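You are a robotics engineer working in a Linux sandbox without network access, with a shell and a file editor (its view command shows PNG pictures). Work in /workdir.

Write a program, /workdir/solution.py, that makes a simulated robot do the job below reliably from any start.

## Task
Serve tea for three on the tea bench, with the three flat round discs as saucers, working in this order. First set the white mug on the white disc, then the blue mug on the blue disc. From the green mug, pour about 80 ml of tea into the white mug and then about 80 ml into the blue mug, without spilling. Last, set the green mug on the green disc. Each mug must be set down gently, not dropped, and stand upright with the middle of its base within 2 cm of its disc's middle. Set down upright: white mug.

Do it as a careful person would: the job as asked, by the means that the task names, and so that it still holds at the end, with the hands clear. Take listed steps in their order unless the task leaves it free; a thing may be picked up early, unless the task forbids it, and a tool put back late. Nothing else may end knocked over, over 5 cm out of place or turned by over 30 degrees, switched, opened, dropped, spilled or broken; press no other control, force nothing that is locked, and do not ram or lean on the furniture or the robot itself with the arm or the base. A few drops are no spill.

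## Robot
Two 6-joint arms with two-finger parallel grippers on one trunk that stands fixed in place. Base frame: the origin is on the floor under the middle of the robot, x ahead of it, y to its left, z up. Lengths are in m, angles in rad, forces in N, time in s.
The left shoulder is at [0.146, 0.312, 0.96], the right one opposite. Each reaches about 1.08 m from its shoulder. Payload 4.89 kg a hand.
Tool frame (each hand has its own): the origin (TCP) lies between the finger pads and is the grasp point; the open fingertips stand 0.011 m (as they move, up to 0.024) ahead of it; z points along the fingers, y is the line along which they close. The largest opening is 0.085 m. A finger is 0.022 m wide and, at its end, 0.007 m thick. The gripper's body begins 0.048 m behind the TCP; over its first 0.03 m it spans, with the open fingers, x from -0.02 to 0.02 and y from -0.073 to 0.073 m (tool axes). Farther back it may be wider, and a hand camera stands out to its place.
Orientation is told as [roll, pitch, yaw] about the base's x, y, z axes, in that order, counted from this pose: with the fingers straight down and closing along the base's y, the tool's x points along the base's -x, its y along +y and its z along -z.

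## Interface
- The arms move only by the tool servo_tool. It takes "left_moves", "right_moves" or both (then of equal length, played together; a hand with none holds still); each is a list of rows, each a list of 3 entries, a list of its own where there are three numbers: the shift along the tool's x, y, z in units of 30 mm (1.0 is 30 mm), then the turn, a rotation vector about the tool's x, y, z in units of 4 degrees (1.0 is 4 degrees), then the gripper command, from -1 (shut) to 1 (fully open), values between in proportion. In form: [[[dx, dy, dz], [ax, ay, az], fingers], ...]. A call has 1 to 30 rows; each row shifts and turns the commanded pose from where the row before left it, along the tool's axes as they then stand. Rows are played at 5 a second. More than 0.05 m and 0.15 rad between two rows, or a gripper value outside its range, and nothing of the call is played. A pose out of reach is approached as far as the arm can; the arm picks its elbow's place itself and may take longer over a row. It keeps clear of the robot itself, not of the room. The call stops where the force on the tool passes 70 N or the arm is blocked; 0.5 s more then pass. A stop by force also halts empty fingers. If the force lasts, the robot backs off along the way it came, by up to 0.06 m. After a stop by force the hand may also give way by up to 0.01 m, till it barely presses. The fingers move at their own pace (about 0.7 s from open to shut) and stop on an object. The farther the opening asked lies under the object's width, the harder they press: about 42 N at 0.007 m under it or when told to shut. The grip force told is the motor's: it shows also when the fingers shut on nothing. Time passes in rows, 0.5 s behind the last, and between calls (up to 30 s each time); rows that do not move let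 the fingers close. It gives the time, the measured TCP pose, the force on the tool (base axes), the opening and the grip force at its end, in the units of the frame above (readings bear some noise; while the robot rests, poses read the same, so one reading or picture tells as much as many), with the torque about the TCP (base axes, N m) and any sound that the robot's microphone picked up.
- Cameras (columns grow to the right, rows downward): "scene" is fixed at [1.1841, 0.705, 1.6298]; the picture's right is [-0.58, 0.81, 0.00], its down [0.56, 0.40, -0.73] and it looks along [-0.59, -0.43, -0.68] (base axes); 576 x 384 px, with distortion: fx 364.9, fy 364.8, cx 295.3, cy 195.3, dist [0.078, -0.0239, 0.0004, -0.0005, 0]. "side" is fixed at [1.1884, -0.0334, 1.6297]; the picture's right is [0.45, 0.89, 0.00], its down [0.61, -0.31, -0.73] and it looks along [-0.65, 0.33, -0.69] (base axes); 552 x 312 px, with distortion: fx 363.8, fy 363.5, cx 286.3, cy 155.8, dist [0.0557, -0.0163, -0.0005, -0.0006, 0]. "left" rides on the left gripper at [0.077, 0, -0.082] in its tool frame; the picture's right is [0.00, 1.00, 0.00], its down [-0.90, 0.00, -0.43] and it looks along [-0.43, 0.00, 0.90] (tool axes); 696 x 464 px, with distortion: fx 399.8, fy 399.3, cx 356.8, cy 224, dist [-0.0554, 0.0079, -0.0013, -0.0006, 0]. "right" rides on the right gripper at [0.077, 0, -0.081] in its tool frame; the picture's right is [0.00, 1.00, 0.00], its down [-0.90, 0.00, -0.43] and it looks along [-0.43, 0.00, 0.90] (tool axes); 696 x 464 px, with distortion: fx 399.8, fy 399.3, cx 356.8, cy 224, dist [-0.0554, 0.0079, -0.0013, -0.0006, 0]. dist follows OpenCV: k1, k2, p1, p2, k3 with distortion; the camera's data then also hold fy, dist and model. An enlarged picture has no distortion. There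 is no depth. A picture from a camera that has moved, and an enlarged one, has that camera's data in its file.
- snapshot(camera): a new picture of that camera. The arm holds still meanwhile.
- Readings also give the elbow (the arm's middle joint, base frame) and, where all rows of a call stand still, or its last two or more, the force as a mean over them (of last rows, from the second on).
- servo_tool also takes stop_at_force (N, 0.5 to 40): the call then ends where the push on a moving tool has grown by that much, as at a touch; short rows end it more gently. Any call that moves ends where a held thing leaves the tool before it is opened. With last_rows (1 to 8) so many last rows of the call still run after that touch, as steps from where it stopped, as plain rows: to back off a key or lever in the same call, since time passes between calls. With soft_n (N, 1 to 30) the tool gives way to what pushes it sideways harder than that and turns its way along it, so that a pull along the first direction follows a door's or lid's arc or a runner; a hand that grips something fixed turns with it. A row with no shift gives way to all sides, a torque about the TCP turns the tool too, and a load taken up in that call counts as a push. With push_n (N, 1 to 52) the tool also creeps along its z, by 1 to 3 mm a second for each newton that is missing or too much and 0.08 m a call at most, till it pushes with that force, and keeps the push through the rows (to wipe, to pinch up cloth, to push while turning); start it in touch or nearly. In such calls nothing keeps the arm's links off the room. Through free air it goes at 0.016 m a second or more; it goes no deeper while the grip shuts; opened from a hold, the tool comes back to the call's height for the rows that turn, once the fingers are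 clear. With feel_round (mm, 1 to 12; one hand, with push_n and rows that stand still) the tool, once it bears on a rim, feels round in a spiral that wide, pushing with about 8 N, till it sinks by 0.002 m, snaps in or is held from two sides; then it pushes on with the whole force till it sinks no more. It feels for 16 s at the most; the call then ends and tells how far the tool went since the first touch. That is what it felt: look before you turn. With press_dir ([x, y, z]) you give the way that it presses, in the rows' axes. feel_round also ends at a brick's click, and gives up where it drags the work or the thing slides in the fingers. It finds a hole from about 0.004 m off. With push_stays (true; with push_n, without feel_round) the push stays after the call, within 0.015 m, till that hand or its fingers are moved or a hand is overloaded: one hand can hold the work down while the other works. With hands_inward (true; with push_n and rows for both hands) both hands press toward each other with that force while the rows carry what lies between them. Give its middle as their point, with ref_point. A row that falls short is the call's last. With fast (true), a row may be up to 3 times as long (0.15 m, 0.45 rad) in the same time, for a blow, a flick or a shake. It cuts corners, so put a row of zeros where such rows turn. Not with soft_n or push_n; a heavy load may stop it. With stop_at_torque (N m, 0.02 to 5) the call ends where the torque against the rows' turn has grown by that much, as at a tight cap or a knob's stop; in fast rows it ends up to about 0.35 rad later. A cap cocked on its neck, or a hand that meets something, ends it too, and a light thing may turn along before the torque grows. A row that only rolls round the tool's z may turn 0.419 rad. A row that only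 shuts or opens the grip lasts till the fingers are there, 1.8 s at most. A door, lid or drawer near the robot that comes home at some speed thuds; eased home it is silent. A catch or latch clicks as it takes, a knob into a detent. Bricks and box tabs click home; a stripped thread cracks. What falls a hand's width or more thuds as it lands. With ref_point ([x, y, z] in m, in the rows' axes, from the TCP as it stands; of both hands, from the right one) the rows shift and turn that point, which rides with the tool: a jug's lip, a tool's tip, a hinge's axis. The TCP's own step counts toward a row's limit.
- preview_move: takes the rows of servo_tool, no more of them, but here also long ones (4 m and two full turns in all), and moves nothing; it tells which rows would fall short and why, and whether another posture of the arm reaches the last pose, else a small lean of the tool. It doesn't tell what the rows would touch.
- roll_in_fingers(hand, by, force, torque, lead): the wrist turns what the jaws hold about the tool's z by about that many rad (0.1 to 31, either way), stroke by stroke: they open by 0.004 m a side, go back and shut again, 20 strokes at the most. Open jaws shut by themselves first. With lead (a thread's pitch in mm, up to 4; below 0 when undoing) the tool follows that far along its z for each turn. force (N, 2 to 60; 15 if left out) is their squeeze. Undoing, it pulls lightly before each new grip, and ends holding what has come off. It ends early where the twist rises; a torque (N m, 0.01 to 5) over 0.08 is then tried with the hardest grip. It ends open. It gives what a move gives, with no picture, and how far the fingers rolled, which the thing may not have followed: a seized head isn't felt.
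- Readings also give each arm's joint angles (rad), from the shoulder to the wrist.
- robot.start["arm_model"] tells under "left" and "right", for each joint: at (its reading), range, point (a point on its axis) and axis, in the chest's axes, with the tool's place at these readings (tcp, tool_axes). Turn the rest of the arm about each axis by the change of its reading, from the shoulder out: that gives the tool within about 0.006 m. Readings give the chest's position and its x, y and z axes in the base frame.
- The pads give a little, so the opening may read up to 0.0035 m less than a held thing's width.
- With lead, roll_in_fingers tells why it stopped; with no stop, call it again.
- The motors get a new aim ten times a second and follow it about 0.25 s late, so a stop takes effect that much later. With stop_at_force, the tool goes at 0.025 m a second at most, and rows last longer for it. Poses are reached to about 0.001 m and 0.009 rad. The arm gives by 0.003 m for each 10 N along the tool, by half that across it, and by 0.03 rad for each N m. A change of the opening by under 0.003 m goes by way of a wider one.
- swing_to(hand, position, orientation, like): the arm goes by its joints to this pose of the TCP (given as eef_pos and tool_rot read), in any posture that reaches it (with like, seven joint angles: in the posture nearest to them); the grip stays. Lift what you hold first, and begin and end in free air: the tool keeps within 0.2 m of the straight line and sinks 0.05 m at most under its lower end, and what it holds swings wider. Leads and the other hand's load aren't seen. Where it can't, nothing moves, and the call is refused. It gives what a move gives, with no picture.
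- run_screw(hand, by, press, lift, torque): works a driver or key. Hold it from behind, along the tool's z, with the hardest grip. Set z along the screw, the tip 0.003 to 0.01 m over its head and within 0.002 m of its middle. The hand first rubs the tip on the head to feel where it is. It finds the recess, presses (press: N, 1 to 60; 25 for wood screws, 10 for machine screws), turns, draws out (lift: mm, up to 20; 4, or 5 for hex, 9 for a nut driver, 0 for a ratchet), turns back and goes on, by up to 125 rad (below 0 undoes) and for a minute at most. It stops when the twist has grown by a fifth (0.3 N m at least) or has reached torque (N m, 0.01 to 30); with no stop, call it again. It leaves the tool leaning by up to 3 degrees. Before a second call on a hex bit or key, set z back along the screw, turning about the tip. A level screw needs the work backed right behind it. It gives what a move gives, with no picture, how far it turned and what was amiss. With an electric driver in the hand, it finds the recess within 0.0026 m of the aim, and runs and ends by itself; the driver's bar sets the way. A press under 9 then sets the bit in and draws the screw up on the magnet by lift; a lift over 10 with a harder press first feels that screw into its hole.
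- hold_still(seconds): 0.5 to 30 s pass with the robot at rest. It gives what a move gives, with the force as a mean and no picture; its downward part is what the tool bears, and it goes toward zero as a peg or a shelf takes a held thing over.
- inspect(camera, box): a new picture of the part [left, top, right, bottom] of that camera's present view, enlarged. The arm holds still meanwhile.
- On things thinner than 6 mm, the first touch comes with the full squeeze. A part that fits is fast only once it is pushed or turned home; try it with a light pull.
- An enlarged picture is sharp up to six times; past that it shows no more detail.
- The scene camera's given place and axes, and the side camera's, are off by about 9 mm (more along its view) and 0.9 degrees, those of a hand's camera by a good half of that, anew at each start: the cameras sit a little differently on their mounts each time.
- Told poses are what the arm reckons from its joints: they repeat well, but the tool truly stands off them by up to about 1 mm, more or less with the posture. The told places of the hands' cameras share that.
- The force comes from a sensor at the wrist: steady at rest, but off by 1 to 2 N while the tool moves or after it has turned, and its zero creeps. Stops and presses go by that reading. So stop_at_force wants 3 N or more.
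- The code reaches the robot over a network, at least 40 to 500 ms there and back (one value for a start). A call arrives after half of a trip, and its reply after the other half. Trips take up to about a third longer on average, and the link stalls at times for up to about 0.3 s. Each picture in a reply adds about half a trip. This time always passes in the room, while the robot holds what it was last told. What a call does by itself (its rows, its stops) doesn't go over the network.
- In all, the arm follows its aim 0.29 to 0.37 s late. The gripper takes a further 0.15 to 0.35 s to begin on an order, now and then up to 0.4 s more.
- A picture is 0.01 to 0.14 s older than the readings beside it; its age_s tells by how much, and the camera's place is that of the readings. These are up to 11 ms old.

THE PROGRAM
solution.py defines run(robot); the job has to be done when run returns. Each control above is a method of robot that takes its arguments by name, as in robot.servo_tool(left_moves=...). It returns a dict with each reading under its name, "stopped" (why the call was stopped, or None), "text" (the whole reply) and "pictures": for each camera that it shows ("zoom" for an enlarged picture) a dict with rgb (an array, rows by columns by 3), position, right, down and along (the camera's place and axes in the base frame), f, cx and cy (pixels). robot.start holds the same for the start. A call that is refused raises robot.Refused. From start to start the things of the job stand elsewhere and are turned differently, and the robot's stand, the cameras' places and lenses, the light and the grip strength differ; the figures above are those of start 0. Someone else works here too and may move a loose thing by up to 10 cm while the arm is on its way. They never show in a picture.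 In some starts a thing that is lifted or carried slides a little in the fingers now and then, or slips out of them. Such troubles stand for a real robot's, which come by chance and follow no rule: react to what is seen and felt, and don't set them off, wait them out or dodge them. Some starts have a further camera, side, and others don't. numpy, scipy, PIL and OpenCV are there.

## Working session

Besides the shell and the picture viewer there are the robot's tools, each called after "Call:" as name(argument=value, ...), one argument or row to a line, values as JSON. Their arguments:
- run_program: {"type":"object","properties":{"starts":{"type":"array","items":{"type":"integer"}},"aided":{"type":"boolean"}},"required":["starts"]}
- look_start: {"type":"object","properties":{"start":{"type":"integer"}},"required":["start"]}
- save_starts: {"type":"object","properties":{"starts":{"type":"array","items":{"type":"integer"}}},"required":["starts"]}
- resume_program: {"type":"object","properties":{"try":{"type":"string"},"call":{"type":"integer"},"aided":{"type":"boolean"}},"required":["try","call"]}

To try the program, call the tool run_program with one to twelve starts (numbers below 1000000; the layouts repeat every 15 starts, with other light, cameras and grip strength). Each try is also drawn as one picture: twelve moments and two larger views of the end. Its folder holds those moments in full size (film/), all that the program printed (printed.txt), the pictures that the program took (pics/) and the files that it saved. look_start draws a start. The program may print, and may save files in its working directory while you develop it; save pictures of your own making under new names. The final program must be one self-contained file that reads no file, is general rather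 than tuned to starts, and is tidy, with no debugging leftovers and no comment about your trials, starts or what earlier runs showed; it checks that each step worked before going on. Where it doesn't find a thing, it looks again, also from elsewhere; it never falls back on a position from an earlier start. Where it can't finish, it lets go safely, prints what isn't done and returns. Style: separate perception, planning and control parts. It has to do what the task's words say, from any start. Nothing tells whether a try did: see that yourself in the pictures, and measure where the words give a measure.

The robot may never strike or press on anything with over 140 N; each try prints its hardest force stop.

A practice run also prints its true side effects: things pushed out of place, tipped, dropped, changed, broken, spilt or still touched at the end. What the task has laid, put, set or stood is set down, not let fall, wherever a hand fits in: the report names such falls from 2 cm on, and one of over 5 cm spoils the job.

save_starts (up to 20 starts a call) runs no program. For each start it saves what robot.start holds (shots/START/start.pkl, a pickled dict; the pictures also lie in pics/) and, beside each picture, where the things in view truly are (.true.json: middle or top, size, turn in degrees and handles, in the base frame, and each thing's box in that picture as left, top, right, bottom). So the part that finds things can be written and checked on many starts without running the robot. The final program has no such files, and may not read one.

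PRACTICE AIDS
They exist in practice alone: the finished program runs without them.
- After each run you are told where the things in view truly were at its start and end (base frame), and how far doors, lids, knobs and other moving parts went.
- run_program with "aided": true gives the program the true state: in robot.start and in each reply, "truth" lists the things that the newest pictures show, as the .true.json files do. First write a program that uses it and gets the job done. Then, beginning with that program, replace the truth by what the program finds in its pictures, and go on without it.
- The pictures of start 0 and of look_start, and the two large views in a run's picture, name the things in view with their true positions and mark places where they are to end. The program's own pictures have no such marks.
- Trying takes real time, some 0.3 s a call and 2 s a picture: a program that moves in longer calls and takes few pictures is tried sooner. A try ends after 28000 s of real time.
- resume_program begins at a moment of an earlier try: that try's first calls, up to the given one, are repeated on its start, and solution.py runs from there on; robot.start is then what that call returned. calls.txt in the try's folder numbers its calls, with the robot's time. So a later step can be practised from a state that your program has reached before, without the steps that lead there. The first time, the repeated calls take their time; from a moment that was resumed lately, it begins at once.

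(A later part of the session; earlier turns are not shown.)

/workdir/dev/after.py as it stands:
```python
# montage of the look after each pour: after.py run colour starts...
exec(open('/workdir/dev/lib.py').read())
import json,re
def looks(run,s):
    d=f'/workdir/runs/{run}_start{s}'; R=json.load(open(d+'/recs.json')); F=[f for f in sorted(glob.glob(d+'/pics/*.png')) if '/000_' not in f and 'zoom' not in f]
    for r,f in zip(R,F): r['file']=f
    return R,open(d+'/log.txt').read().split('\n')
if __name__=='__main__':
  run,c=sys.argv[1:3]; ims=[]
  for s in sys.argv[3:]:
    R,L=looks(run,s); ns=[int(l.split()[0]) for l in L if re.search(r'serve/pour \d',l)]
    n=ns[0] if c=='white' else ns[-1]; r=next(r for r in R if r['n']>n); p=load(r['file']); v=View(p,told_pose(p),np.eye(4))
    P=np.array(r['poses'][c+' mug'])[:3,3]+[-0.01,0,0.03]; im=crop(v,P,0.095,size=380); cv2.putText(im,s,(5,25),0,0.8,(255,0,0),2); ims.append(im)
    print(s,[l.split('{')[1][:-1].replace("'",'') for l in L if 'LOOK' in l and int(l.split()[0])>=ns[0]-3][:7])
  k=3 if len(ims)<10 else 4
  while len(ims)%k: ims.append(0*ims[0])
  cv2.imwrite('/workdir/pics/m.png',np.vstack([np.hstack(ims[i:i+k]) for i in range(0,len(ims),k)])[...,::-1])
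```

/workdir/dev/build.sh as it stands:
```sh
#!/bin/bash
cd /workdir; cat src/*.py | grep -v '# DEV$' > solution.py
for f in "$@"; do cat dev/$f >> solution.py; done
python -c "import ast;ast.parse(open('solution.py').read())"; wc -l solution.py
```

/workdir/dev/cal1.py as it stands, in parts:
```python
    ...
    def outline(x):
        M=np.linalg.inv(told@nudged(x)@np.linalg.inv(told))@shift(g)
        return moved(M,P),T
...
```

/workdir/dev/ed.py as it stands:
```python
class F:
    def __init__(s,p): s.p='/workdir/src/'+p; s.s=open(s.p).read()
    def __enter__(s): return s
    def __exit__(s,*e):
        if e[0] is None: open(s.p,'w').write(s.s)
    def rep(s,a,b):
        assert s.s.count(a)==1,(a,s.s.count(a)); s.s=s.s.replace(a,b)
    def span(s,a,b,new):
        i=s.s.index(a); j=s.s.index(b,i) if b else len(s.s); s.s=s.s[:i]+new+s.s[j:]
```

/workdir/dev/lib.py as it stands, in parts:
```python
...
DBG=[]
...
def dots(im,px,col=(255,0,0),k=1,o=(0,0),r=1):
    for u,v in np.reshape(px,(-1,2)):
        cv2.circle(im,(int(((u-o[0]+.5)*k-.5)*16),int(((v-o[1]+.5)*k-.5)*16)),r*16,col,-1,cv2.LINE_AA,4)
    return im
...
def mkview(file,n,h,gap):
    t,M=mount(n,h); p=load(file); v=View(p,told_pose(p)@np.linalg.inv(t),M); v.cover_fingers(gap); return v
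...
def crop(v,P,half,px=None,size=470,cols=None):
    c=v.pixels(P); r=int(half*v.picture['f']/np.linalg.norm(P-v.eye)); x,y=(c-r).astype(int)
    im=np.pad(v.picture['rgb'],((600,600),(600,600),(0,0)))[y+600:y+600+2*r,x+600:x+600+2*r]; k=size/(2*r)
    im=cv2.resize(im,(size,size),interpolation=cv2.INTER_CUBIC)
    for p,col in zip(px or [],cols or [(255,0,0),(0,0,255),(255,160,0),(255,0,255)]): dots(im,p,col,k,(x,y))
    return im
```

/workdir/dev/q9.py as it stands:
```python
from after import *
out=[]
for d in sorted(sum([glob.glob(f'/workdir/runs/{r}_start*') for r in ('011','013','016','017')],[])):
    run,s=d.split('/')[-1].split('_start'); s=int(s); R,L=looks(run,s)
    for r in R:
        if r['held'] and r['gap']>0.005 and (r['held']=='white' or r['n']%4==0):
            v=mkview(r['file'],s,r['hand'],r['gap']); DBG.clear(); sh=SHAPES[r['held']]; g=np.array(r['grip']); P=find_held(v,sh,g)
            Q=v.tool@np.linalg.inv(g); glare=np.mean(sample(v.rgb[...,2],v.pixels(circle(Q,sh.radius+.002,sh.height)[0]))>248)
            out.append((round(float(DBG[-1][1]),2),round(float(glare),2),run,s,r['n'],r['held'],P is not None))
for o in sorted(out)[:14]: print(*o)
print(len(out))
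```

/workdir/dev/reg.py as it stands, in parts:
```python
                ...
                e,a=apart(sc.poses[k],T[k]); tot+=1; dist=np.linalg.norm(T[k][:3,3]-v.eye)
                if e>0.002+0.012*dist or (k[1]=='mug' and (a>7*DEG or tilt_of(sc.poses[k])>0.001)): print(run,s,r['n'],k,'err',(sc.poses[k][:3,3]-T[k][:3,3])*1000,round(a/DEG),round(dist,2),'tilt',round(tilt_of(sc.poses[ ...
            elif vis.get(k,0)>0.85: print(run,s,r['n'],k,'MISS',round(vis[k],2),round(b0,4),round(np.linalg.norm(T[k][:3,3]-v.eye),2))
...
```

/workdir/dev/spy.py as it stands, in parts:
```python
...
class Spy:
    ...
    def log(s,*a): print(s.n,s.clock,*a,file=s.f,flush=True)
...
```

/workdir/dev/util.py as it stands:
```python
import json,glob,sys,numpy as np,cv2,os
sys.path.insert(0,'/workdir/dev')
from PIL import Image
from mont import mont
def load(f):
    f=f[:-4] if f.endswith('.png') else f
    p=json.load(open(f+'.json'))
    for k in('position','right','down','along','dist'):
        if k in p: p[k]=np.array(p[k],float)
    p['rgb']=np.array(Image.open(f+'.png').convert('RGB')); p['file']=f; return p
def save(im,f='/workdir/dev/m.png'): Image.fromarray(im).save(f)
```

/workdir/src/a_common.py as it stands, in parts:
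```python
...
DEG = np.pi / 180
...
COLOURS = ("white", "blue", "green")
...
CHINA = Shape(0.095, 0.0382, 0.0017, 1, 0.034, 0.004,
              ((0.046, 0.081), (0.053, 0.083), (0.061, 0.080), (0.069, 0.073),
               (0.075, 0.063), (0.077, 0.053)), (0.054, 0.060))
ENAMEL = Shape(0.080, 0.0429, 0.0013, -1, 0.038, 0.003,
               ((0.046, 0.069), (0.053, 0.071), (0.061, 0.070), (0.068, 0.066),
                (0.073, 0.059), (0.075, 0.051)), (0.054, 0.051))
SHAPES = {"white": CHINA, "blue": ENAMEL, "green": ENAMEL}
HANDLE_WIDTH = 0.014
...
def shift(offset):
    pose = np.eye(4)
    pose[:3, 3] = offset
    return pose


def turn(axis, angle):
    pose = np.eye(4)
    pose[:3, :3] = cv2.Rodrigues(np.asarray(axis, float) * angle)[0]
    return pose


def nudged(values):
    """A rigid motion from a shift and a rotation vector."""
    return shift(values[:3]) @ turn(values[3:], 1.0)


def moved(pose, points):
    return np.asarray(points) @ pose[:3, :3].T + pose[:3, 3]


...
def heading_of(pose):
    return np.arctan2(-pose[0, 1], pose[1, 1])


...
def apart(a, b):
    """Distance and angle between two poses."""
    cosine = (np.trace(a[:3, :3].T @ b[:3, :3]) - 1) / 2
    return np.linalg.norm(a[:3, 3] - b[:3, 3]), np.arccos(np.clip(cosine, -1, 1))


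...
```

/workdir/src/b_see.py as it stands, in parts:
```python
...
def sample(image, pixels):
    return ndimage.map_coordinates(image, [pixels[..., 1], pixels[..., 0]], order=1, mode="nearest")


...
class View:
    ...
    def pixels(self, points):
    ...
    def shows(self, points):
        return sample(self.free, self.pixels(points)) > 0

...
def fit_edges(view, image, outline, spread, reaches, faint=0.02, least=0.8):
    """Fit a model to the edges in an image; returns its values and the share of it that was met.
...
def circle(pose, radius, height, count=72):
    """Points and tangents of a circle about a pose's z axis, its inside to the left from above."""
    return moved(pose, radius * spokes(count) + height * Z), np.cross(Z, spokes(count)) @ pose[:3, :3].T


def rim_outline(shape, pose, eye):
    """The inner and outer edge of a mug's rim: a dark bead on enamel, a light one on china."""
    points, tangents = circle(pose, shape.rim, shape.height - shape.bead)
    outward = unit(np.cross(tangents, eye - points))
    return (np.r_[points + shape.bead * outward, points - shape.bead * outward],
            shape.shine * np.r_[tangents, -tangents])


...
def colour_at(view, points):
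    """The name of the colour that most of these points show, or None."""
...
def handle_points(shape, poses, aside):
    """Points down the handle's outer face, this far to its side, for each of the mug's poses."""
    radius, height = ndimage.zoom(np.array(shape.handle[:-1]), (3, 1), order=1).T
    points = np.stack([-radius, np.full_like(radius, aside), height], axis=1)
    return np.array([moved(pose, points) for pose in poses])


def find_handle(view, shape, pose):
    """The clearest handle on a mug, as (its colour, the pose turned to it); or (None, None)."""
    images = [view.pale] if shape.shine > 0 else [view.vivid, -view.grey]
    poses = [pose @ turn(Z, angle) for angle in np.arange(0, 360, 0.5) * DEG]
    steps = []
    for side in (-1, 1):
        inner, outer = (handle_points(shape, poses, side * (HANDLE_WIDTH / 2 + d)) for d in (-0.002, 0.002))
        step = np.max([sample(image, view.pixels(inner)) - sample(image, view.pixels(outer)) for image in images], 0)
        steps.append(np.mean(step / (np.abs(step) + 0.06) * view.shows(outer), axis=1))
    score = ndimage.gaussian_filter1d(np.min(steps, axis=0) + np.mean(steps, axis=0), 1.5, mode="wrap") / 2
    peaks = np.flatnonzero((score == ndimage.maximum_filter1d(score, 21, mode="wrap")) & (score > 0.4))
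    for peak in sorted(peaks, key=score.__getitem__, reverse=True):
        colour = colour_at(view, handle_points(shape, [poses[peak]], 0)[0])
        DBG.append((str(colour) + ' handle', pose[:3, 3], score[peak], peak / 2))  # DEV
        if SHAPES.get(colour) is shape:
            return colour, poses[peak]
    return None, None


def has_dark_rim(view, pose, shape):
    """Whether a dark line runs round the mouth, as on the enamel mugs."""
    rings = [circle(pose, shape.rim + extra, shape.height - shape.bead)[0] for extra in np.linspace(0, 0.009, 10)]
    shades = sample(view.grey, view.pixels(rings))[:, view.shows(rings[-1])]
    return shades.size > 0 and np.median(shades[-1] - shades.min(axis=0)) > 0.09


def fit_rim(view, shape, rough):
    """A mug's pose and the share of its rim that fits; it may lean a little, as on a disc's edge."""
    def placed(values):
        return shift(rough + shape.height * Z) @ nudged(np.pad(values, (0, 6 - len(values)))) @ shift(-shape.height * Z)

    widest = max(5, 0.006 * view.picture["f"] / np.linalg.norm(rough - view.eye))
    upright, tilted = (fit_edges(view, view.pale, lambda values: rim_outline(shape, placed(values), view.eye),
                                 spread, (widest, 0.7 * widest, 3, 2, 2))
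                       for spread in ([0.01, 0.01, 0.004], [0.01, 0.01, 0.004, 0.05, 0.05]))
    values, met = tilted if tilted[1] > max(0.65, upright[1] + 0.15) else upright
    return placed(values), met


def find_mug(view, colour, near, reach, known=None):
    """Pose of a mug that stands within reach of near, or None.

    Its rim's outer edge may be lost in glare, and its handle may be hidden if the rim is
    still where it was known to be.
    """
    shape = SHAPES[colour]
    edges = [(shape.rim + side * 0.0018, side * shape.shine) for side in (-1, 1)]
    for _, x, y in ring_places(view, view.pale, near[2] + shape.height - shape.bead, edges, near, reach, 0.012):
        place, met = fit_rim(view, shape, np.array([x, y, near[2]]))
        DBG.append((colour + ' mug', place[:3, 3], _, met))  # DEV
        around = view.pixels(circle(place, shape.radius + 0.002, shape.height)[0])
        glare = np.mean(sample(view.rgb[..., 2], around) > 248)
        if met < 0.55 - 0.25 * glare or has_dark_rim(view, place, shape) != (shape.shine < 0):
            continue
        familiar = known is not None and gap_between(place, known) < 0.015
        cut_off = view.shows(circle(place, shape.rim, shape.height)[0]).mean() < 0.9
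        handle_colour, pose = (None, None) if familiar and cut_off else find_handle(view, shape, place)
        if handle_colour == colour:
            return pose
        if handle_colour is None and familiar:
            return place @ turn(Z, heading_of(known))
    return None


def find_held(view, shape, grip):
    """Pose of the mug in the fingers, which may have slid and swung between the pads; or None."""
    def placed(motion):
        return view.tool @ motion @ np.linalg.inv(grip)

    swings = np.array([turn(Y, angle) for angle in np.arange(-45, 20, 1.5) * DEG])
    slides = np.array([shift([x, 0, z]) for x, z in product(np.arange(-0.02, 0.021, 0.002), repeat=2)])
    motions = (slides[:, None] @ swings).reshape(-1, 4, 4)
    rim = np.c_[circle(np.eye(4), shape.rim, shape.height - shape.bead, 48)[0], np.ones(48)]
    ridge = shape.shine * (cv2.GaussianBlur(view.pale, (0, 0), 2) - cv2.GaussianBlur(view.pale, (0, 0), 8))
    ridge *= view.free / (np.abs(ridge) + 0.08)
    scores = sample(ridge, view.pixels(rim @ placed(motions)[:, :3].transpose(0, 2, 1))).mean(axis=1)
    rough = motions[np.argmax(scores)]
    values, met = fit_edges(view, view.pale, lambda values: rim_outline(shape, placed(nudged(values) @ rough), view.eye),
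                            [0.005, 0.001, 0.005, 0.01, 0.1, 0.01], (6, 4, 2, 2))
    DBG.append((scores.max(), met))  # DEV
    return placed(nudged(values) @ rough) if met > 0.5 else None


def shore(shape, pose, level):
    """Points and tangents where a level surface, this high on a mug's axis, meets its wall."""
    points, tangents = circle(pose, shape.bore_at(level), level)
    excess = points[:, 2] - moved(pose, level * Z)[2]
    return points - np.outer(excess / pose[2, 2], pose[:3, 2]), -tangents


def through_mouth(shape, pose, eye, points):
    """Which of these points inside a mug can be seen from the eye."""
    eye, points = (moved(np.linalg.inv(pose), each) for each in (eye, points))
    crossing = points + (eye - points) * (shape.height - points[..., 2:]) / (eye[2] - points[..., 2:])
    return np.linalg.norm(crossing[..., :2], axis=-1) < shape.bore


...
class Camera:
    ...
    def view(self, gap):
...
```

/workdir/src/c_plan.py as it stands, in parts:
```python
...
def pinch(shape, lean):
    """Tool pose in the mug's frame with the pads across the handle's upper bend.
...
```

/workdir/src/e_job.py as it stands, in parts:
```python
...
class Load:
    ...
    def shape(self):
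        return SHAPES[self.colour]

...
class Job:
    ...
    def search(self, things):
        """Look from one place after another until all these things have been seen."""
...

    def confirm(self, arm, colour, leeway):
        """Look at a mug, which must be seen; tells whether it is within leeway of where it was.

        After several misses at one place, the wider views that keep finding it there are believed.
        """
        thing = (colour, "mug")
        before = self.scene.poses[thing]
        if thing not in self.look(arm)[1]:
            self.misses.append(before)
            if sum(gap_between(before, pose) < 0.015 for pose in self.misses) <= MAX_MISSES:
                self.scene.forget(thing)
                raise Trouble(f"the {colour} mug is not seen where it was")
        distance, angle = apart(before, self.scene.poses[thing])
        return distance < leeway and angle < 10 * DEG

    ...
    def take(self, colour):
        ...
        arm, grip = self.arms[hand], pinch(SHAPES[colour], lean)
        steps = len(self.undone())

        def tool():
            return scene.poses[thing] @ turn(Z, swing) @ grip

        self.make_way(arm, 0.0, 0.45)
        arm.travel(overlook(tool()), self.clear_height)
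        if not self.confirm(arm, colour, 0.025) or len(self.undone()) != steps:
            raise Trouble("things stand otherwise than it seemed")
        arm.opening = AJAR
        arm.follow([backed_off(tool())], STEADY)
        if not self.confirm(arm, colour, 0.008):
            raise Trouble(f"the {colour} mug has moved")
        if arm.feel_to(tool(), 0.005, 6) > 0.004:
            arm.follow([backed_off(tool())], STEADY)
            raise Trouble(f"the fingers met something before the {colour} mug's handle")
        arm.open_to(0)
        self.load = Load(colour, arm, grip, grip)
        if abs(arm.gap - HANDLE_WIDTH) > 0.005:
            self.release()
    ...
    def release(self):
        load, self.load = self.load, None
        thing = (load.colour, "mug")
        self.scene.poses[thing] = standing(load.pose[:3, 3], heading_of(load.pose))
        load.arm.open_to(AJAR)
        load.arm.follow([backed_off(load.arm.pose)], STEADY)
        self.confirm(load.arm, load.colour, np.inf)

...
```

```bash
cd /workdir/dev; python - <<'EOF'
s=open('after.py').read()
s=s.replace("""    for r,f in zip(R,F): r['file']=f
""","""    L=open(d+'/log.txt').read().split('\\n'); mv={int(l.split()[0]):l for l in L if re.match(r'\\d+ \\S+ (left|right) ',l)}
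    ns=[n for n in range(1,max(mv)+3) if n not in mv and not re.search(r'serve/pour \\d',mv.get(n-1,''))]; M=dict(zip(ns,F)); looks.M=M
    for r in R: r['file']=M[r['n']]
""")
open('after.py','w').write(s)
EOF
python q9.py | head -8; grep -E "take|HELD" ../runs/017_start6/log.txt | awk '$1>24&&$1<56' | grep -E "HELD|open_to" | cut -c1-110; cat > q10.py <<'EOF'
from after import *
ims=[]
for a in sys.argv[1:]:
    run,s,n,c=a.split(':'); s=int(s); R,L=looks(run,s); n=int(n); r=[r for r in R if r['n']<=n][-1]
    v=mkview(looks.M[n],s,r['hand'],r['gap']); P=np.array(r['poses'][c+' mug']); sh=SHAPES[c]; DBG.clear(); find_handle(v,sh,P); print(a,round(heading_of(P)/DEG),[(round(float(d[2]),2),float(d[3])) for d in DBG])
    ims.append(crop(v,moved(P,[-.025,0,.06]),0.075,[v.pixels(handle_points(sh,[P],0)[0])],size=330))
while len(ims)%4: ims.append(0*ims[0])
cv2.imwrite('/workdir/pics/m.png',np.vstack([np.hstack(ims[i:i+4]) for i in range(0,len(ims),4)])[...,::-1])
EOF
python -c "
from after import *
R,L=looks('017',6); print([n for n in looks.M if n not in [r['n'] for r in R]])"
```

```text
0.56 0.21 016 6 42 white True
0.63 0.06 017 6 34 white True
0.64 0.04 016 6 24 white True
0.74 0.03 016 12 22 white True
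0.74 0.03 017 6 50 white True
0.74 0.06 016 12 38 white True
0.77 0.06 017 3 33 white True
0.78 0.0 017 2 152 green True
31 69.7 left place/take/open_to 1 [0.7194, -0.0579, 0.8791] gap 0.0137 36.1 [0.4, -0.2, -0.1] 
34 71.8   HELD white [-1.9  0.4  3.7] [-0.1  1.6  0.1] tea 0
48 99.5 left place/take/open_to 1 [0.7226, -0.0592, 0.8789] gap 0.0137 35.9 [-0.6, 0.0, -0.3] 
50 101.6   HELD white [-0.1 -0.2  0.8] [0.2 0.4 0.1] tea 0
52 105.1   HELD white [ 0.1 -0.   0.2] [0.3 0.2 0.4] tea 0
[19, 33, 36, 110]
```

```bash
cd /workdir/dev; python q10.py 017:7:61:blue 017:7:65:blue 017:7:69:blue 017:7:79:blue 017:11:62:blue 017:11:66:blue 017:11:73:blue 017:11:69:blue; cp ../pics/m.png ../pics/m1.png; python - <<'EOF'
from after import *
R,L=looks('017',6); ims=[]
for n,g in ((33,pinch(CHINA,34*DEG)),(36,None)):
    r=next(r for r in R if r['n']==34); v=mkview(looks.M[n],6,'left',0.0137); g=np.array(r['grip']) if g is None else g
    DBG.clear(); find_held(v,CHINA,g); print(DBG); px,nm,st,ch,tr=fit_edges.last
    im=v.picture['rgb'].copy(); ok=(np.abs(st-ch)<1.2)&(tr>.5); dots(im,px[ok],(0,160,0),r=2); dots(im,px[~ok],(255,0,0),r=2); ims.append(im[:330,18:678])
cv2.imwrite('../pics/m.png',np.vstack([cv2.imread('../pics/m1.png'),np.hstack(ims)[...,::-1]]))
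EOF
```

```text
017:7:61:blue 17 [(0.61, 0.0)]
017:7:65:blue 2 [(0.65, 0.0)]
017:7:69:blue 18 [(0.45, 0.0)]
017:7:79:blue 17 [(0.57, 0.0)]
017:11:62:blue -17 [(0.58, 0.0)]
017:11:66:blue -4 [(0.45, 0.0)]
017:11:73:blue -2 []
017:11:69:blue 8 [(0.43, 0.0)]
[(np.float32(0.21487164), np.float32(0.41505516))]
[(np.float32(0.20603192), np.float64(0.28118642171223956))]
```

View /workdir/pics/m.png

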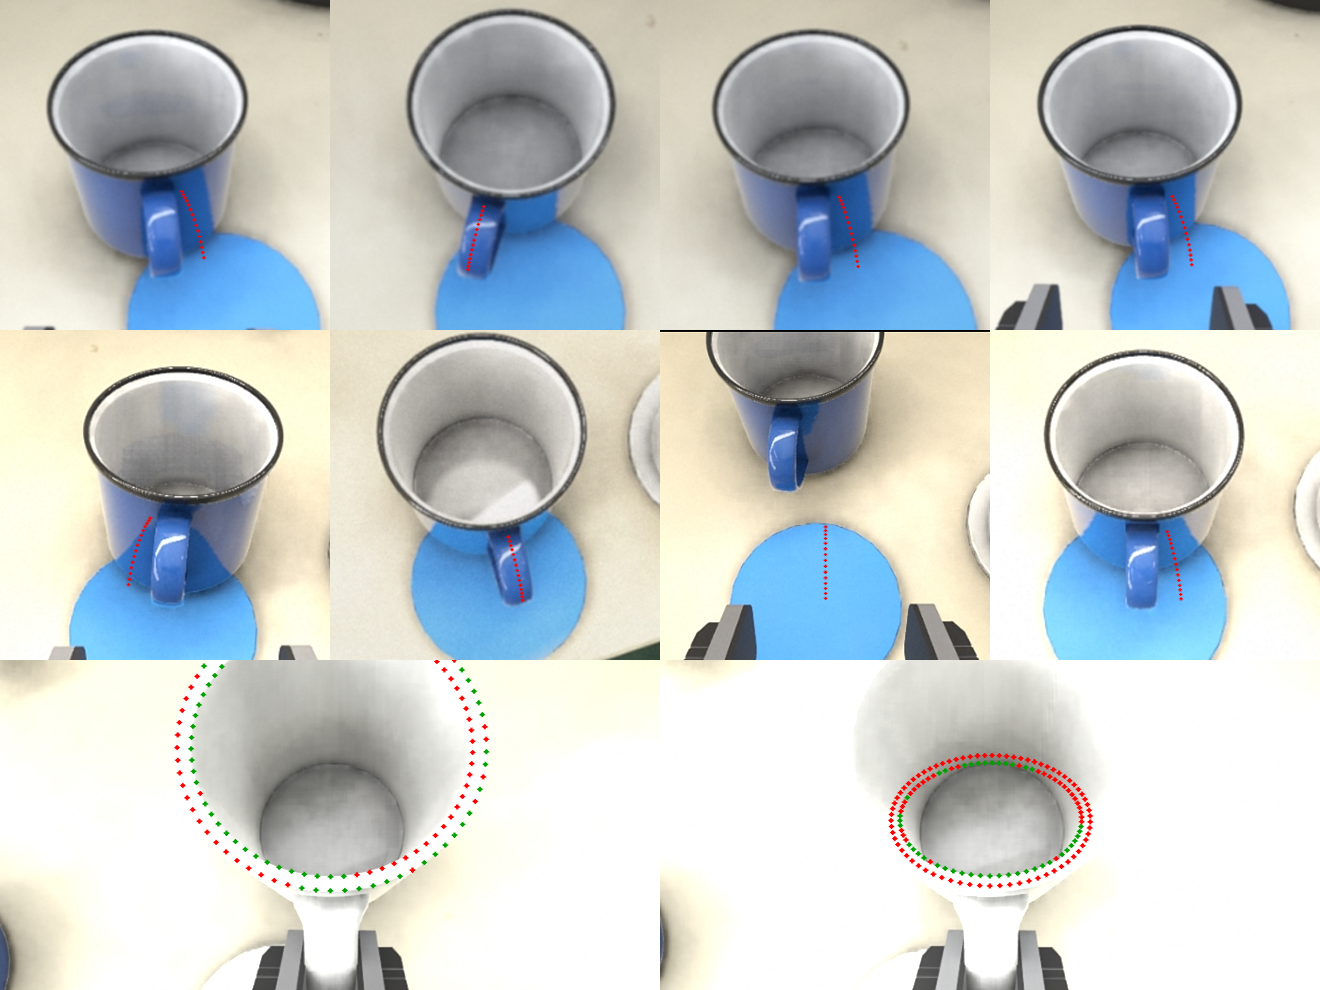

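```bash
cd /workdir; cat > /tmp/e.py <<'EOF'
import sys; sys.path.insert(0,'/workdir/dev')
from ed import F
with F('b_see.py') as f:
    f.rep('def fit_rim(','''def glare_round(view, shape, pose):
    """The share of a rim that stands against overexposed white, where its edges are lost."""
    around = view.pixels(circle(pose, shape.radius + 0.002, shape.height)[0])
    return np.mean(sample(view.rgb[..., 2], around) > 248)


def fit_rim(''')
    f.span('        around = view.pixels(circle(place, shape.radius + 0.002','            continue\n        familiar','''        if met < 0.55 - 0.25 * glare_round(view, shape, place) or has_dark_rim(view, place, shape) != (shape.shine < 0):
''')
    f.rep("""    Its rim's outer edge may be lost in glare, and its handle may be hidden if the rim is
    still where it was known to be.
""","""    Its handle may be hidden if the rim is still where it was known to be.
""")
    f.span('    rough = motions[np.argmax(scores)]','def shore','''    merit, pose = max(map(fitted, (np.eye(4), motions[np.argmax(scores)])), key=lambda fit: fit[0])
    DBG.append((scores.max(), merit))  # DEV
    return pose if merit > 0.5 else None


''')
    f.rep('''    swings = np.array([turn(Y, angle)''','''    def fitted(rough):
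        values, met = fit_edges(view, view.pale,
                                lambda values: rim_outline(shape, placed(nudged(values) @ rough), view.eye),
                                [0.005, 0.001, 0.005, 0.01, 0.1, 0.01], (9, 6, 4, 2, 2), faint=0.012)
        pose = placed(nudged(values) @ rough)
        return met + 0.25 * glare_round(view, shape, pose), pose

    swings = np.array([turn(Y, angle)''')
EOF
python /tmp/e.py; cd dev; cat > q11.py <<'EOF'
from after import *
R,L=looks('017',6)
for n in (33,36):
    r=next(r for r in R if r['n']==34); v=mkview(looks.M[n],6,'left',0.0137)
    for g in (pinch(CHINA,34*DEG),np.array(r['grip'])):
        DBG.clear(); P=find_held(v,CHINA,g); print(n,DBG[-1][1],P is not None and np.array(apart(P,v.tool@np.linalg.inv(g)))*(1000,57))
rng=np.random.default_rng(0); M=[]
for d in sorted(sum([glob.glob(f'/workdir/runs/{r}_start*') for r in ('011','013','016','017')],[])):
    run,s=d.split('/')[-1].split('_start'); s=int(s); R,L=looks(run,s)
    for r in R:
        if r['held'] and r['gap']>0.005 and (r['held']=='white' or r['n']%3==0):
            v=mkview(r['file'],s,r['hand'],r['gap']); sh=SHAPES[r['held']]; g=np.array(r['grip']); Q=v.tool@np.linalg.inv(g)
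            for big in (0,1):
                g2=g@(shift([rng.uniform(-.01,.01),0,rng.uniform(-.01,.01)])@turn(Y,rng.uniform(-.4,.1)) if big else shift([rng.normal()*.001,0,rng.normal()*.001]))
                DBG.clear(); P=find_held(v,sh,g2); M.append(DBG[-1][1]); e=np.array(apart(P,Q))*(1000,57) if P is not None else [99,99]
                if e[0]>2.5 or e[1]>1.2: print(run,s,r['n'],r['held'],big,round(M[-1],2),e)
print(len(M),np.percentile(M,[0,1,5,50]))
EOF
python q11.py | head -30
cat > q12.py <<'EOF'
from after import *
def fh(view,shape,pose):
    poses=[pose@turn(Z,a) for a in np.arange(0,360,0.5)*DEG]; S=[]
    for side in(-1,1):
        def st(d,ims):
            i,o=(handle_points(shape,poses,side*(HANDLE_WIDTH/2+e)) for e in(-d,d)); return np.array([sample(im,view.pixels(i))-sample(im,view.pixels(o)) for im in ims]),view.shows(o)
        a,sh=st(.002,[view.vivid,-view.grey]); b,_=st(.0012,[view.vivid,-view.grey])
        S.append([np.mean(x/(np.abs(x)+.06)*sh,1) for x in (a.max(0),np.abs(a).max(0),np.abs(b).max(0),np.maximum(b,-.4*b).max(0))])
    out=[]
    for steps in np.array(S).transpose(1,0,2):
        sc=ndimage.gaussian_filter1d(steps.min(0)+steps.mean(0),1.5,mode='wrap')/2
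        pk=[p for p in sorted(np.flatnonzero(sc==ndimage.maximum_filter1d(sc,21,mode='wrap')),key=lambda p:-sc[p])[:8] if colour_at(view,handle_points(shape,[poses[p]],0)[0]) in('blue','green')]
        out.append((round(heading_of(poses[pk[0]])/DEG),round(float(sc[pk[0]]),2),round(float(sc[pk[1]]),2) if len(pk)>1 else 0) if pk else (999,0,0))
    return out
rows=[]
for d in sorted(sum([glob.glob(f'/workdir/runs/{r}_start*') for r in sys.argv[1:]],[])):
    run,s=d.split('/')[-1].split('_start'); s=int(s); R,L=looks(run,s); LK={int(l.split()[0]):l for l in L if 'LOOK' in l}
    for r in R:
        for c in COLOURS[1:]:
            if f' {c[0]}m[' not in LK[r['n']]: continue
            v=mkview(r['file'],s,r['hand'],r['gap']); P=np.array(r['poses'][c+' mug'])
            if r['held'] or v.shows(circle(P,.043,.08)[0]).mean()<.9: continue
            P=fit_rim(v,ENAMEL,moved(P,.08*Z)-.08*Z)[0]; rows.append((run,s,r['n'],c,round(float(np.linalg.norm(P[:3,3]-v.eye)),2),fh(v,ENAMEL,P)))
pickle.dump(rows,open(f'/tmp/h{sys.argv[1]}.pkl','wb'))
EOF
python q12.py 013 016 & python q12.py 017; wait; python - <<'EOF'
import pickle,numpy as np
rows=pickle.load(open('/tmp/h013.pkl','rb'))+pickle.load(open('/tmp/h017.pkl','rb')); A=np.array([r[5] for r in rows]); D=np.array([r[4] for r in rows]); print(len(A))
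for near in (1,0):
    B=A[(D<.4)==near]; print(near,len(B),[(int((abs(B[:,k,0]-B[:,0,0])>5).sum()),np.percentile(B[:,k,1],2).round(2),np.percentile(B[:,k,1]-B[:,k,2],5).round(2)) for k in range(4)])
for r in rows:
    if r[4]<.4 and np.ptp([x[0] for x in r[5]])>5: print(*r)
EOF
```

```text
33 0.4898679190211826 False
33 0.5060186617904239 [3.42 2.33]
36 0.41334925757514107 False
36 0.3964091738065084 False
011 3 39 blue 0 0.92 [0.03 1.23]
011 3 39 blue 1 0.92 [0.04 1.23]
011 6 72 green 0 1.14 [0.01 1.33]
011 6 72 green 1 1.14 [0.01 1.33]
013 32 16 white 0 0.97 [0.23 1.25]
013 32 16 white 1 0.92 [0.33 1.26]
016 1 19 white 0 0.93 [5.45 2.36]
016 1 19 white 1 0.93 [5.44 2.36]
016 6 24 white 1 0.65 [1.24 1.3 ]
017 3 90 green 0 0.98 [0.1  1.27]
017 3 90 green 1 0.97 [0.09 1.27]
017 6 34 white 0 0.65 [0.34 1.23]
017 6 34 white 1 0.62 [1.13 1.37]
017 6 52 white 0 0.95 [0.14 1.26]
017 6 52 white 1 0.93 [0.36 1.27]
017 6 168 green 0 0.95 [0.07 1.24]
017 6 168 green 1 0.97 [0.13 1.24]
544 [0.62 0.7  0.8  0.93]
559
1 301 [(0, np.float64(0.44), np.float64(0.05)), (18, np.float64(0.66), np.float64(0.1)), (17, np.float64(0.58), np.float64(0.11)), (15, np.float64(0.51), np.float64(0.08))]
0 258 [(0, np.float64(0.19), np.float64(0.04)), (21, np.float64(0.0), np.float64(0.1)), (13, np.float64(0.18), np.float64(0.13)), (13, np.float64(0.18), np.float64(0.1))]
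013 32 72 green 0.24 [(5, 0.51, 0.5), (-7, 0.65, 0.62), (-8, 0.55, 0.5), (5, 0.48, 0.46)]
016 12 63 blue 0.29 [(7, 0.55, 0.42), (-4, 0.69, 0.56), (-4, 0.62, 0.46), (-4, 0.5, 0.45)]
016 12 66 blue 0.33 [(11, 0.6, 0.4), (-4, 0.68, 0.64), (-4, 0.64, 0.55), (11, 0.52, 0.51)]
016 12 138 blue 0.34 [(-3, 0.51, 0.38), (11, 0.54, 0.54), (-1, 0.5, 0.46), (-2, 0.47, 0.4)]
016 13 82 blue 0.24 [(10, 0.57, 0.55), (-3, 0.73, 0.68), (-3, 0.64, 0.58), (-3, 0.56, 0.54)]
016 7 63 blue 0.29 [(16, 0.6, 0.49), (3, 0.71, 0.61), (3, 0.66, 0.5), (3, 0.56, 0.49)]
016 7 71 blue 0.31 [(18, 0.44, 0.44), (3, 0.7, 0.54), (3, 0.63, 0.43), (3, 0.53, 0.4)]
016 7 73 blue 0.25 [(16, 0.62, 0.5), (3, 0.73, 0.63), (3, 0.68, 0.51), (3, 0.58, 0.51)]
016 7 83 blue 0.24 [(16, 0.58, 0.48), (2, 0.69, 0.59), (3, 0.62, 0.48), (2, 0.53, 0.47)]
017 11 62 blue 0.27 [(-17, 0.58, 0.54), (-5, 0.73, 0.59), (-5, 0.64, 0.48), (-5, 0.49, 0.48)]
017 11 69 blue 0.31 [(8, 0.43, 0.35), (-6, 0.66, 0.45), (-5, 0.57, 0.35), (-5, 0.42, 0.33)]
017 2 77 blue 0.24 [(13, 0.6, 0.59), (2, 0.75, 0.68), (2, 0.66, 0.58), (2, 0.58, 0.56)]
017 3 62 blue 0.26 [(-16, 0.57, 0.52), (-2, 0.75, 0.6), (-3, 0.68, 0.49), (-2, 0.61, 0.48)]
017 7 61 blue 0.28 [(17, 0.61, 0.49), (4, 0.72, 0.61), (4, 0.67, 0.5), (3, 0.56, 0.49)]
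017 7 69 blue 0.31 [(18, 0.45, 0.42), (4, 0.7, 0.55), (4, 0.62, 0.44), (4, 0.52, 0.41)]
017 7 79 blue 0.24 [(17, 0.57, 0.47), (3, 0.7, 0.59), (3, 0.63, 0.48), (3, 0.55, 0.48)]
017 7 90 blue 0.23 [(17, 0.5, 0.43), (4, 0.71, 0.51), (4, 0.65, 0.4), (4, 0.56, 0.38)]
017 8 140 green 0.25 [(-41, 0.53, 0.52), (-27, 0.72, 0.56), (-27, 0.63, 0.45), (-26, 0.56, 0.43)]
```

```bash
cd /workdir; cat > /tmp/e.py <<'EOF'
import sys; sys.path.insert(0,'/workdir/dev')
from ed import F
with F('b_see.py') as f:
    f.span('    def fitted(rough):','    swings = np.array','''    def outline(pose, floor):
        pieces = zip(rim_outline(shape, pose, view.eye), circle(pose, shape.bore, shape.floor), (1, -1))
        return [np.r_[rim, sense * bottom[floor]] for rim, bottom, sense in pieces]

    def fitted(rough):
        floor = through_mouth(shape, placed(rough), view.eye, circle(placed(rough), shape.bore, shape.floor)[0])
        floor &= shape.shine > 0    # a light rim may be lost in glare, but not the shaded bottom
        values, met = fit_edges(view, view.pale, lambda values: outline(placed(nudged(values) @ rough), floor),
                                [0.005, 0.001, 0.005, 0.01, 0.1, 0.01], (9, 6, 4, 2, 2), faint=0.012)
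        pose = placed(nudged(values) @ rough)
        return met + 0.25 * glare_round(view, shape, pose), pose

''')
    f.span('''    images = [view.pale] if shape.shine > 0''','''        steps.append(''','''    poses = [pose @ turn(Z, angle) for angle in np.arange(0, 360, 0.5) * DEG]
    images, width = ([view.pale], 0.002) if shape.shine > 0 else ([view.vivid, view.grey], 0.0012)
    steps = []
    for side in (-1, 1):
        inner, outer = (handle_points(shape, poses, side * (HANDLE_WIDTH / 2 + d)) for d in (-width, width))
        step = [sample(image, view.pixels(inner)) - sample(image, view.pixels(outer)) for image in images]
        step = step[0] if shape.shine > 0 else np.abs(step).max(axis=0)     # enamel mirrors its surroundings
''')
EOF
python /tmp/e.py; cd dev; sed -i 's/e\[1\]>1.2/e[1]>1.8/' q11.py; python q11.py | head -30;  python - <<'EOF'
import pickle,numpy as np
rows=pickle.load(open('/tmp/h013.pkl','rb'))+pickle.load(open('/tmp/h017.pkl','rb'))
for r in rows:
    a,b=r[5][0],r[5][2]
    if r[4]>=.4 and max(a[1],b[1])>.38 and (abs(a[0]-b[0])>5 or b[1]<.43): print(*r[:5],a,b)
EOF
```

```text
33 0.5693556136555142 [2.6  1.67]
33 0.5613931483692594 [4.64 3.03]
36 0.5051042934258779 [2.37 1.76]
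36 0.5090134044488271 [4.7  3.08]
013 21 29 white 0 0.78 [2.9  1.64]
013 21 29 white 1 0.77 [3.06 1.7 ]
013 22 17 white 0 0.73 [3.85 1.22]
013 26 17 white 1 0.68 [3.72 1.06]
013 32 18 white 0 0.76 [3.17 1.92]
013 32 18 white 1 0.76 [3.17 1.92]
013 34 19 white 0 0.82 [2.76 1.32]
013 34 19 white 1 0.79 [2.81 1.34]
016 1 19 white 0 0.78 [6.17 2.56]
016 1 19 white 1 0.75 [6.17 2.56]
016 10 28 white 0 0.76 [3.43 1.9 ]
016 10 28 white 1 0.74 [3.41 1.88]
016 10 49 white 1 0.75 [3.14 1.19]
016 12 22 white 0 0.75 [5.12 2.31]
016 12 22 white 1 0.74 [5.62 2.54]
016 13 22 white 0 0.68 [4.63 2.5 ]
016 13 38 white 0 0.67 [2.95 0.  ]
016 13 38 white 1 0.67 [2.93 0.  ]
016 6 42 white 0 0.59 [5.46 1.97]
016 6 42 white 1 0.6 [5.58 2.02]
016 9 31 white 0 0.77 [3.54 1.99]
016 9 31 white 1 0.76 [3.39 1.9 ]
016 9 33 white 0 0.75 [3.19 1.55]
016 9 33 white 1 0.76 [3.26 1.61]
017 2 34 white 0 0.85 [2.65 1.42]
017 2 34 white 1 0.84 [2.62 1.41]
013 21 90 blue 0.6 (88, 0.18, 0.16) (98, 0.42, 0)
016 10 170 blue 0.65 (34, 0.4, 0.19) (34, 0.4, 0.17)
016 6 134 blue 0.61 (0, 0.23, 0.14) (98, 0.4, 0.2)
016 6 142 blue 0.61 (1, 0.4, 0.17) (2, 0.35, 0)
016 6 146 blue 0.61 (0, 0.24, 0.15) (100, 0.4, 0.2)
016 6 150 blue 0.61 (0, 0.27, 0.18) (100, 0.39, 0.23)
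016 6 154 blue 0.61 (-2, 0.23, 0.16) (99, 0.39, 0)
016 6 162 blue 0.61 (1, 0.43, 0.15) (1, 0.38, 0.14)
016 6 178 blue 0.61 (0, 0.24, 0.16) (98, 0.39, 0.21)
016 6 194 blue 0.61 (-4, 0.16, 0.16) (100, 0.4, 0.15)
016 6 258 blue 0.61 (-3, 0.17, 0.15) (100, 0.4, 0.15)
016 9 153 blue 0.58 (-13, 0.5, 0.47) (-2, 0.61, 0.48)
```

```bash
cd /workdir; cat > /tmp/e.py <<'EOF'
import sys; sys.path.insert(0,'/workdir/dev')
from ed import F
with F('b_see.py') as f:
    f.span('    def outline(pose, floor):','    swings = np.array','''    def fitted(rough):
        values, met = fit_edges(view, view.pale,
                                lambda values: rim_outline(shape, placed(nudged(values) @ rough), view.eye),
                                [0.005, 0.001, 0.005, 0.01, 0.1, 0.01], (9, 6, 4, 2, 2), faint=0.012)
        return met, placed(nudged(values) @ rough)

''')
    f.span('    merit, pose = max(','def shore','''    met, pose = max(map(fitted, (np.eye(4), motions[np.argmax(scores)])), key=lambda fit: fit[0])
    DBG.append((scores.max(), met))  # DEV
    if met > 0.5:
        return pose
    return placed(np.eye(4)) if washed_out(view, shape, placed(np.eye(4))) else None


''')
    f.span('def glare_round(','def fit_rim(','')
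    f.span('        if met < 0.55 - 0.25 * glare_round','            continue\n        familiar','''        around = view.pixels(circle(place, shape.radius + 0.002, shape.height)[0])
        glare = np.mean(sample(view.rgb[..., 2], around) > 248)
        if met < 0.55 - 0.25 * glare or has_dark_rim(view, place, shape) != (shape.shine < 0):
''')
    f.rep("""    Its handle may be hidden if the rim is still where it was known to be.
""","""    Its rim's outer edge may be lost in glare, and its handle may be hidden if the rim is
    still where it was known to be.
""")
    f.rep('def find_held(','''def washed_out(view, shape, pose):
    """Whether a mug's shaded mouth shows at this pose, with its rim lost in glare."""
    rim, mouth = (np.median(sample(view.rgb[..., 2], view.pixels(circle(pose, radius, shape.height)[0])))
                  for radius in (shape.rim, shape.rim / 2))
    return rim > max(240, mouth + 15)


def find_held(''')
    f.rep('''    images, width = ([view.pale], 0.002) if shape.shine > 0 else ([view.vivid, view.grey], 0.0012)
''','''    images, width, least = ([view.pale], 0.002, 0.4) if shape.shine > 0 else ([view.vivid, view.grey], 0.0012, 0.46)
''')
    f.rep("(score > 0.4))","(score > least))")
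EOF
python /tmp/e.py; cd dev; python q11.py | head -30;  python - <<'EOF'
import pickle,numpy as np
rows=pickle.load(open('/tmp/h013.pkl','rb'))+pickle.load(open('/tmp/h017.pkl','rb'))
for near in (0,1): print(sorted(r[5][2][1] for r in rows if (r[4]<.4)==near and r[5][0][1]>.4)[:14])
EOF
sed -i "s/if e>0.002+0.012\*dist or (k\[1\]=='mug' and (a>7\*DEG or tilt_of(sc.poses\[k\])>0.001))/if e>0.012+0.012*dist or (k[1]=='mug' and a>7*DEG)/" reg.py; (python reg.py 011 > /tmp/r1) & python reg.py 013 > /tmp/r2; wait; cat /tmp/r1 /tmp/r2 | cut -c1-100
```

```text
33 0.44472903 [0.   1.22]
33 0.46087977 [0.   1.22]
36 0.2918214797973633 [0.   1.44]
36 0.27443408966064453 [0.   1.44]
016 1 19 white 0 0.93 [5.45 2.36]
016 1 19 white 1 0.93 [5.44 2.36]
544 [0.59 0.69 0.79 0.92]
[0.38, 0.49, 0.5, 0.5, 0.52, 0.53, 0.53, 0.55, 0.56, 0.56, 0.57, 0.58, 0.58, 0.58]
[0.5, 0.52, 0.55, 0.56, 0.57, 0.58, 0.58, 0.58, 0.58, 0.58, 0.58, 0.58, 0.58, 0.58]
011 12 13 ('white', 'mug') MISS 1.0 0.7966 0.26
011 3 78 ('green', 'mug') err [-0.    0.    0.01] 13 0.24 tilt 0
011 3 81 ('green', 'mug') err [-1.21  1.24  1.25] 13 0.54 tilt 0
011 4 78 ('green', 'mug') err [ 0.02 -0.   -0.03] 12 0.25 tilt 0
011 4 81 ('green', 'mug') err [ 0.49 -0.72  2.59] 12 0.54 tilt 0
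011 5 29 ('blue', 'mug') MISS 1.0 0.795 0.24
011 7 62 ('blue', 'mug') err [ 0.01  0.   -0.02] 16 0.31 tilt 0
514
013 20 29 ('blue', 'mug') MISS 1.0 0.8036 0.25
013 21 11 ('white', 'mug') MISS 1.0 0.7963 0.26
013 27 13 ('white', 'mug') MISS 0.89 0.798 0.24
013 32 72 ('green', 'mug') err [ 0.02 -0.01 -0.01] 13 0.24 tilt 0
013 32 75 ('green', 'mug') err [-0.68  0.06  1.04] 13 0.53 tilt 0
488
```

```bash
cd /workdir/dev; python q10.py 011:7:62:blue 011:3:78:green 011:4:78:green 013:32:72:green; cd ..; dev/build.sh; python -m pyflakes solution.py 2>&1 | head; awk 'length>120{print FILENAME": "FNR": "length}' solution.py; grep -n "DBG\|DEV\|truth\|open(" solution.py; python - <<'EOF'
import ast,re
s=open('solution.py').read(); t=ast.parse(s)
names=[n.name for n in ast.walk(t) if isinstance(n,(ast.FunctionDef,ast.ClassDef))]+[x.id for n in t.body if isinstance(n,ast.Assign) for x in ast.walk(n.targets[0]) if isinstance(x,ast.Name)]
print([n for n in names if len(re.findall(r'\b'+n+r'\b',s))<2])
for f in ast.walk(t):
    if isinstance(f,ast.FunctionDef):
        st={x.id for x in ast.walk(f) if isinstance(x,ast.Name) and isinstance(x.ctx,ast.Store)}|{a.arg for a in f.args.args}; ld={x.id for x in ast.walk(f) if isinstance(x,ast.Name) and isinstance(x.ctx,ast.Load)}
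        if st-ld-{'_','self'}: print(f.name,st-ld)
EOF
python dev/dry3.py $(seq 0 14) | cut -c1-14 | tr '\n' ' '
```

```text
011:7:62:blue -3 [(0.57, 94.0), (0.56, 86.5)]
011:3:78:green 0 [(0.57, 347.0)]
011:4:78:green 10 [(0.57, 348.0)]
013:32:72:green 5 [(0.55, 347.5)]
1369 solution.py
python3.13: No module named pyflakes
solution.py: 227: 123
['run']
0 None OK  clo 1 None OK  clo 2 None OK  clo 3 None OK  clo 4 None OK  clo 5 None OK  clo 6 None OK  clo 7 None OK  clo 8 None OK  clo 9 None OK  clo 10 None OK  cl 11 None OK  cl 12 None OK  cl 13 None OK  cl 14 None OK  cl 
```

```bash
cd /workdir/dev; sed -i "s/P=np.array(r\['poses'\]\[c+' mug'\]); sh=SHAPES\[c\]; DBG.clear(); find_handle(v,sh,P);/r['held'] and v.cover_mug(SHAPES[r['held']],v.tool@np.linalg.inv(r['grip'])); P=np.array(r['poses'][c+' mug']); sh=SHAPES[c]; DBG.clear(); Q=find_handle(v,sh,P)[1]; P=P if Q is None else Q;/" q10.py; python q10.py 011:7:62:blue 011:3:78:green 011:4:78:green 013:32:72:green; sed -n 227p ../solution.py
```

```text
011:7:62:blue 13 [(0.47, 16.0)]
011:3:78:green -13 [(0.57, 347.0)]
011:4:78:green -2 [(0.57, 348.0)]
013:32:72:green -8 [(0.55, 347.5)]
        trust = shown * (np.abs(steps[best]) < reach - 0.1) * np.clip(rise[np.arange(len(best)), best] / faint - 0.5, 0, 1)
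```

View /workdir/pics/m.png

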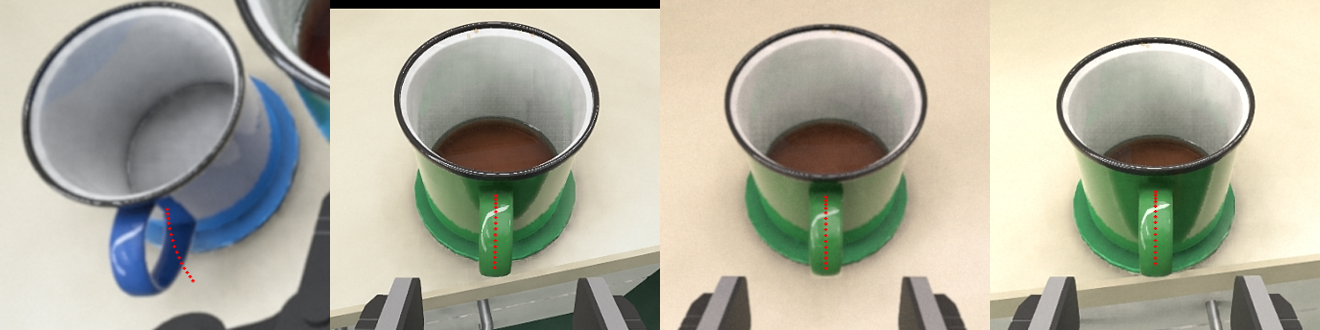

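```bash
cd /workdir; cat > /tmp/e.py <<'EOF'
import sys; sys.path.insert(0,'/workdir/dev')
from ed import F
with F('b_see.py') as f:
    f.rep("""        trust = shown * (np.abs(steps[best]) < reach - 0.1) * np.clip(rise[np.arange(len(best)), best] / faint - 0.5, 0, 1)
""","""        strength = np.clip(rise[np.arange(len(best)), best] / faint - 0.5, 0, 1)
        trust = shown * (np.abs(steps[best]) < reach - 0.1) * strength
""")
with F('e_job.py') as f:
    f.rep("def confirm(self, arm, colour, leeway):","def confirm(self, arm, colour, leeway=np.inf, turned=np.inf):")
    f.rep("return distance < leeway and angle < 10 * DEG","return distance < leeway and angle < turned")
    f.rep("self.confirm(arm, colour, 0.025)","self.confirm(arm, colour, 0.025, 10 * DEG)")
    f.rep("self.confirm(arm, colour, 0.008)","self.confirm(arm, colour, 0.008, 10 * DEG)")
    f.rep("self.confirm(load.arm, load.colour, np.inf)","self.confirm(load.arm, load.colour)")
    f.rep("tells whether it is within leeway of where it was.","tells whether it has moved and turned less than this.")
EOF
python /tmp/e.py; dev/build.sh; python dev/dry3.py 0 6 13 | cut -c1-100; cp solution.py dev/final1.py
```

```text
1370 solution.py
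0 None OK  clock 127 pics 25 calls 48 cpu 1 {'white': 80, 'blue': 80, 'green': 60} white:r50/-0 down
6 None OK  clock 129 pics 25 calls 48 cpu 1 {'white': 80, 'blue': 80, 'green': 60} white:r50/0 down 
13 None OK  clock 158 pics 25 calls 55 cpu 1 {'white': 80, 'blue': 80, 'green': 60} white:l50/-0 dow
```

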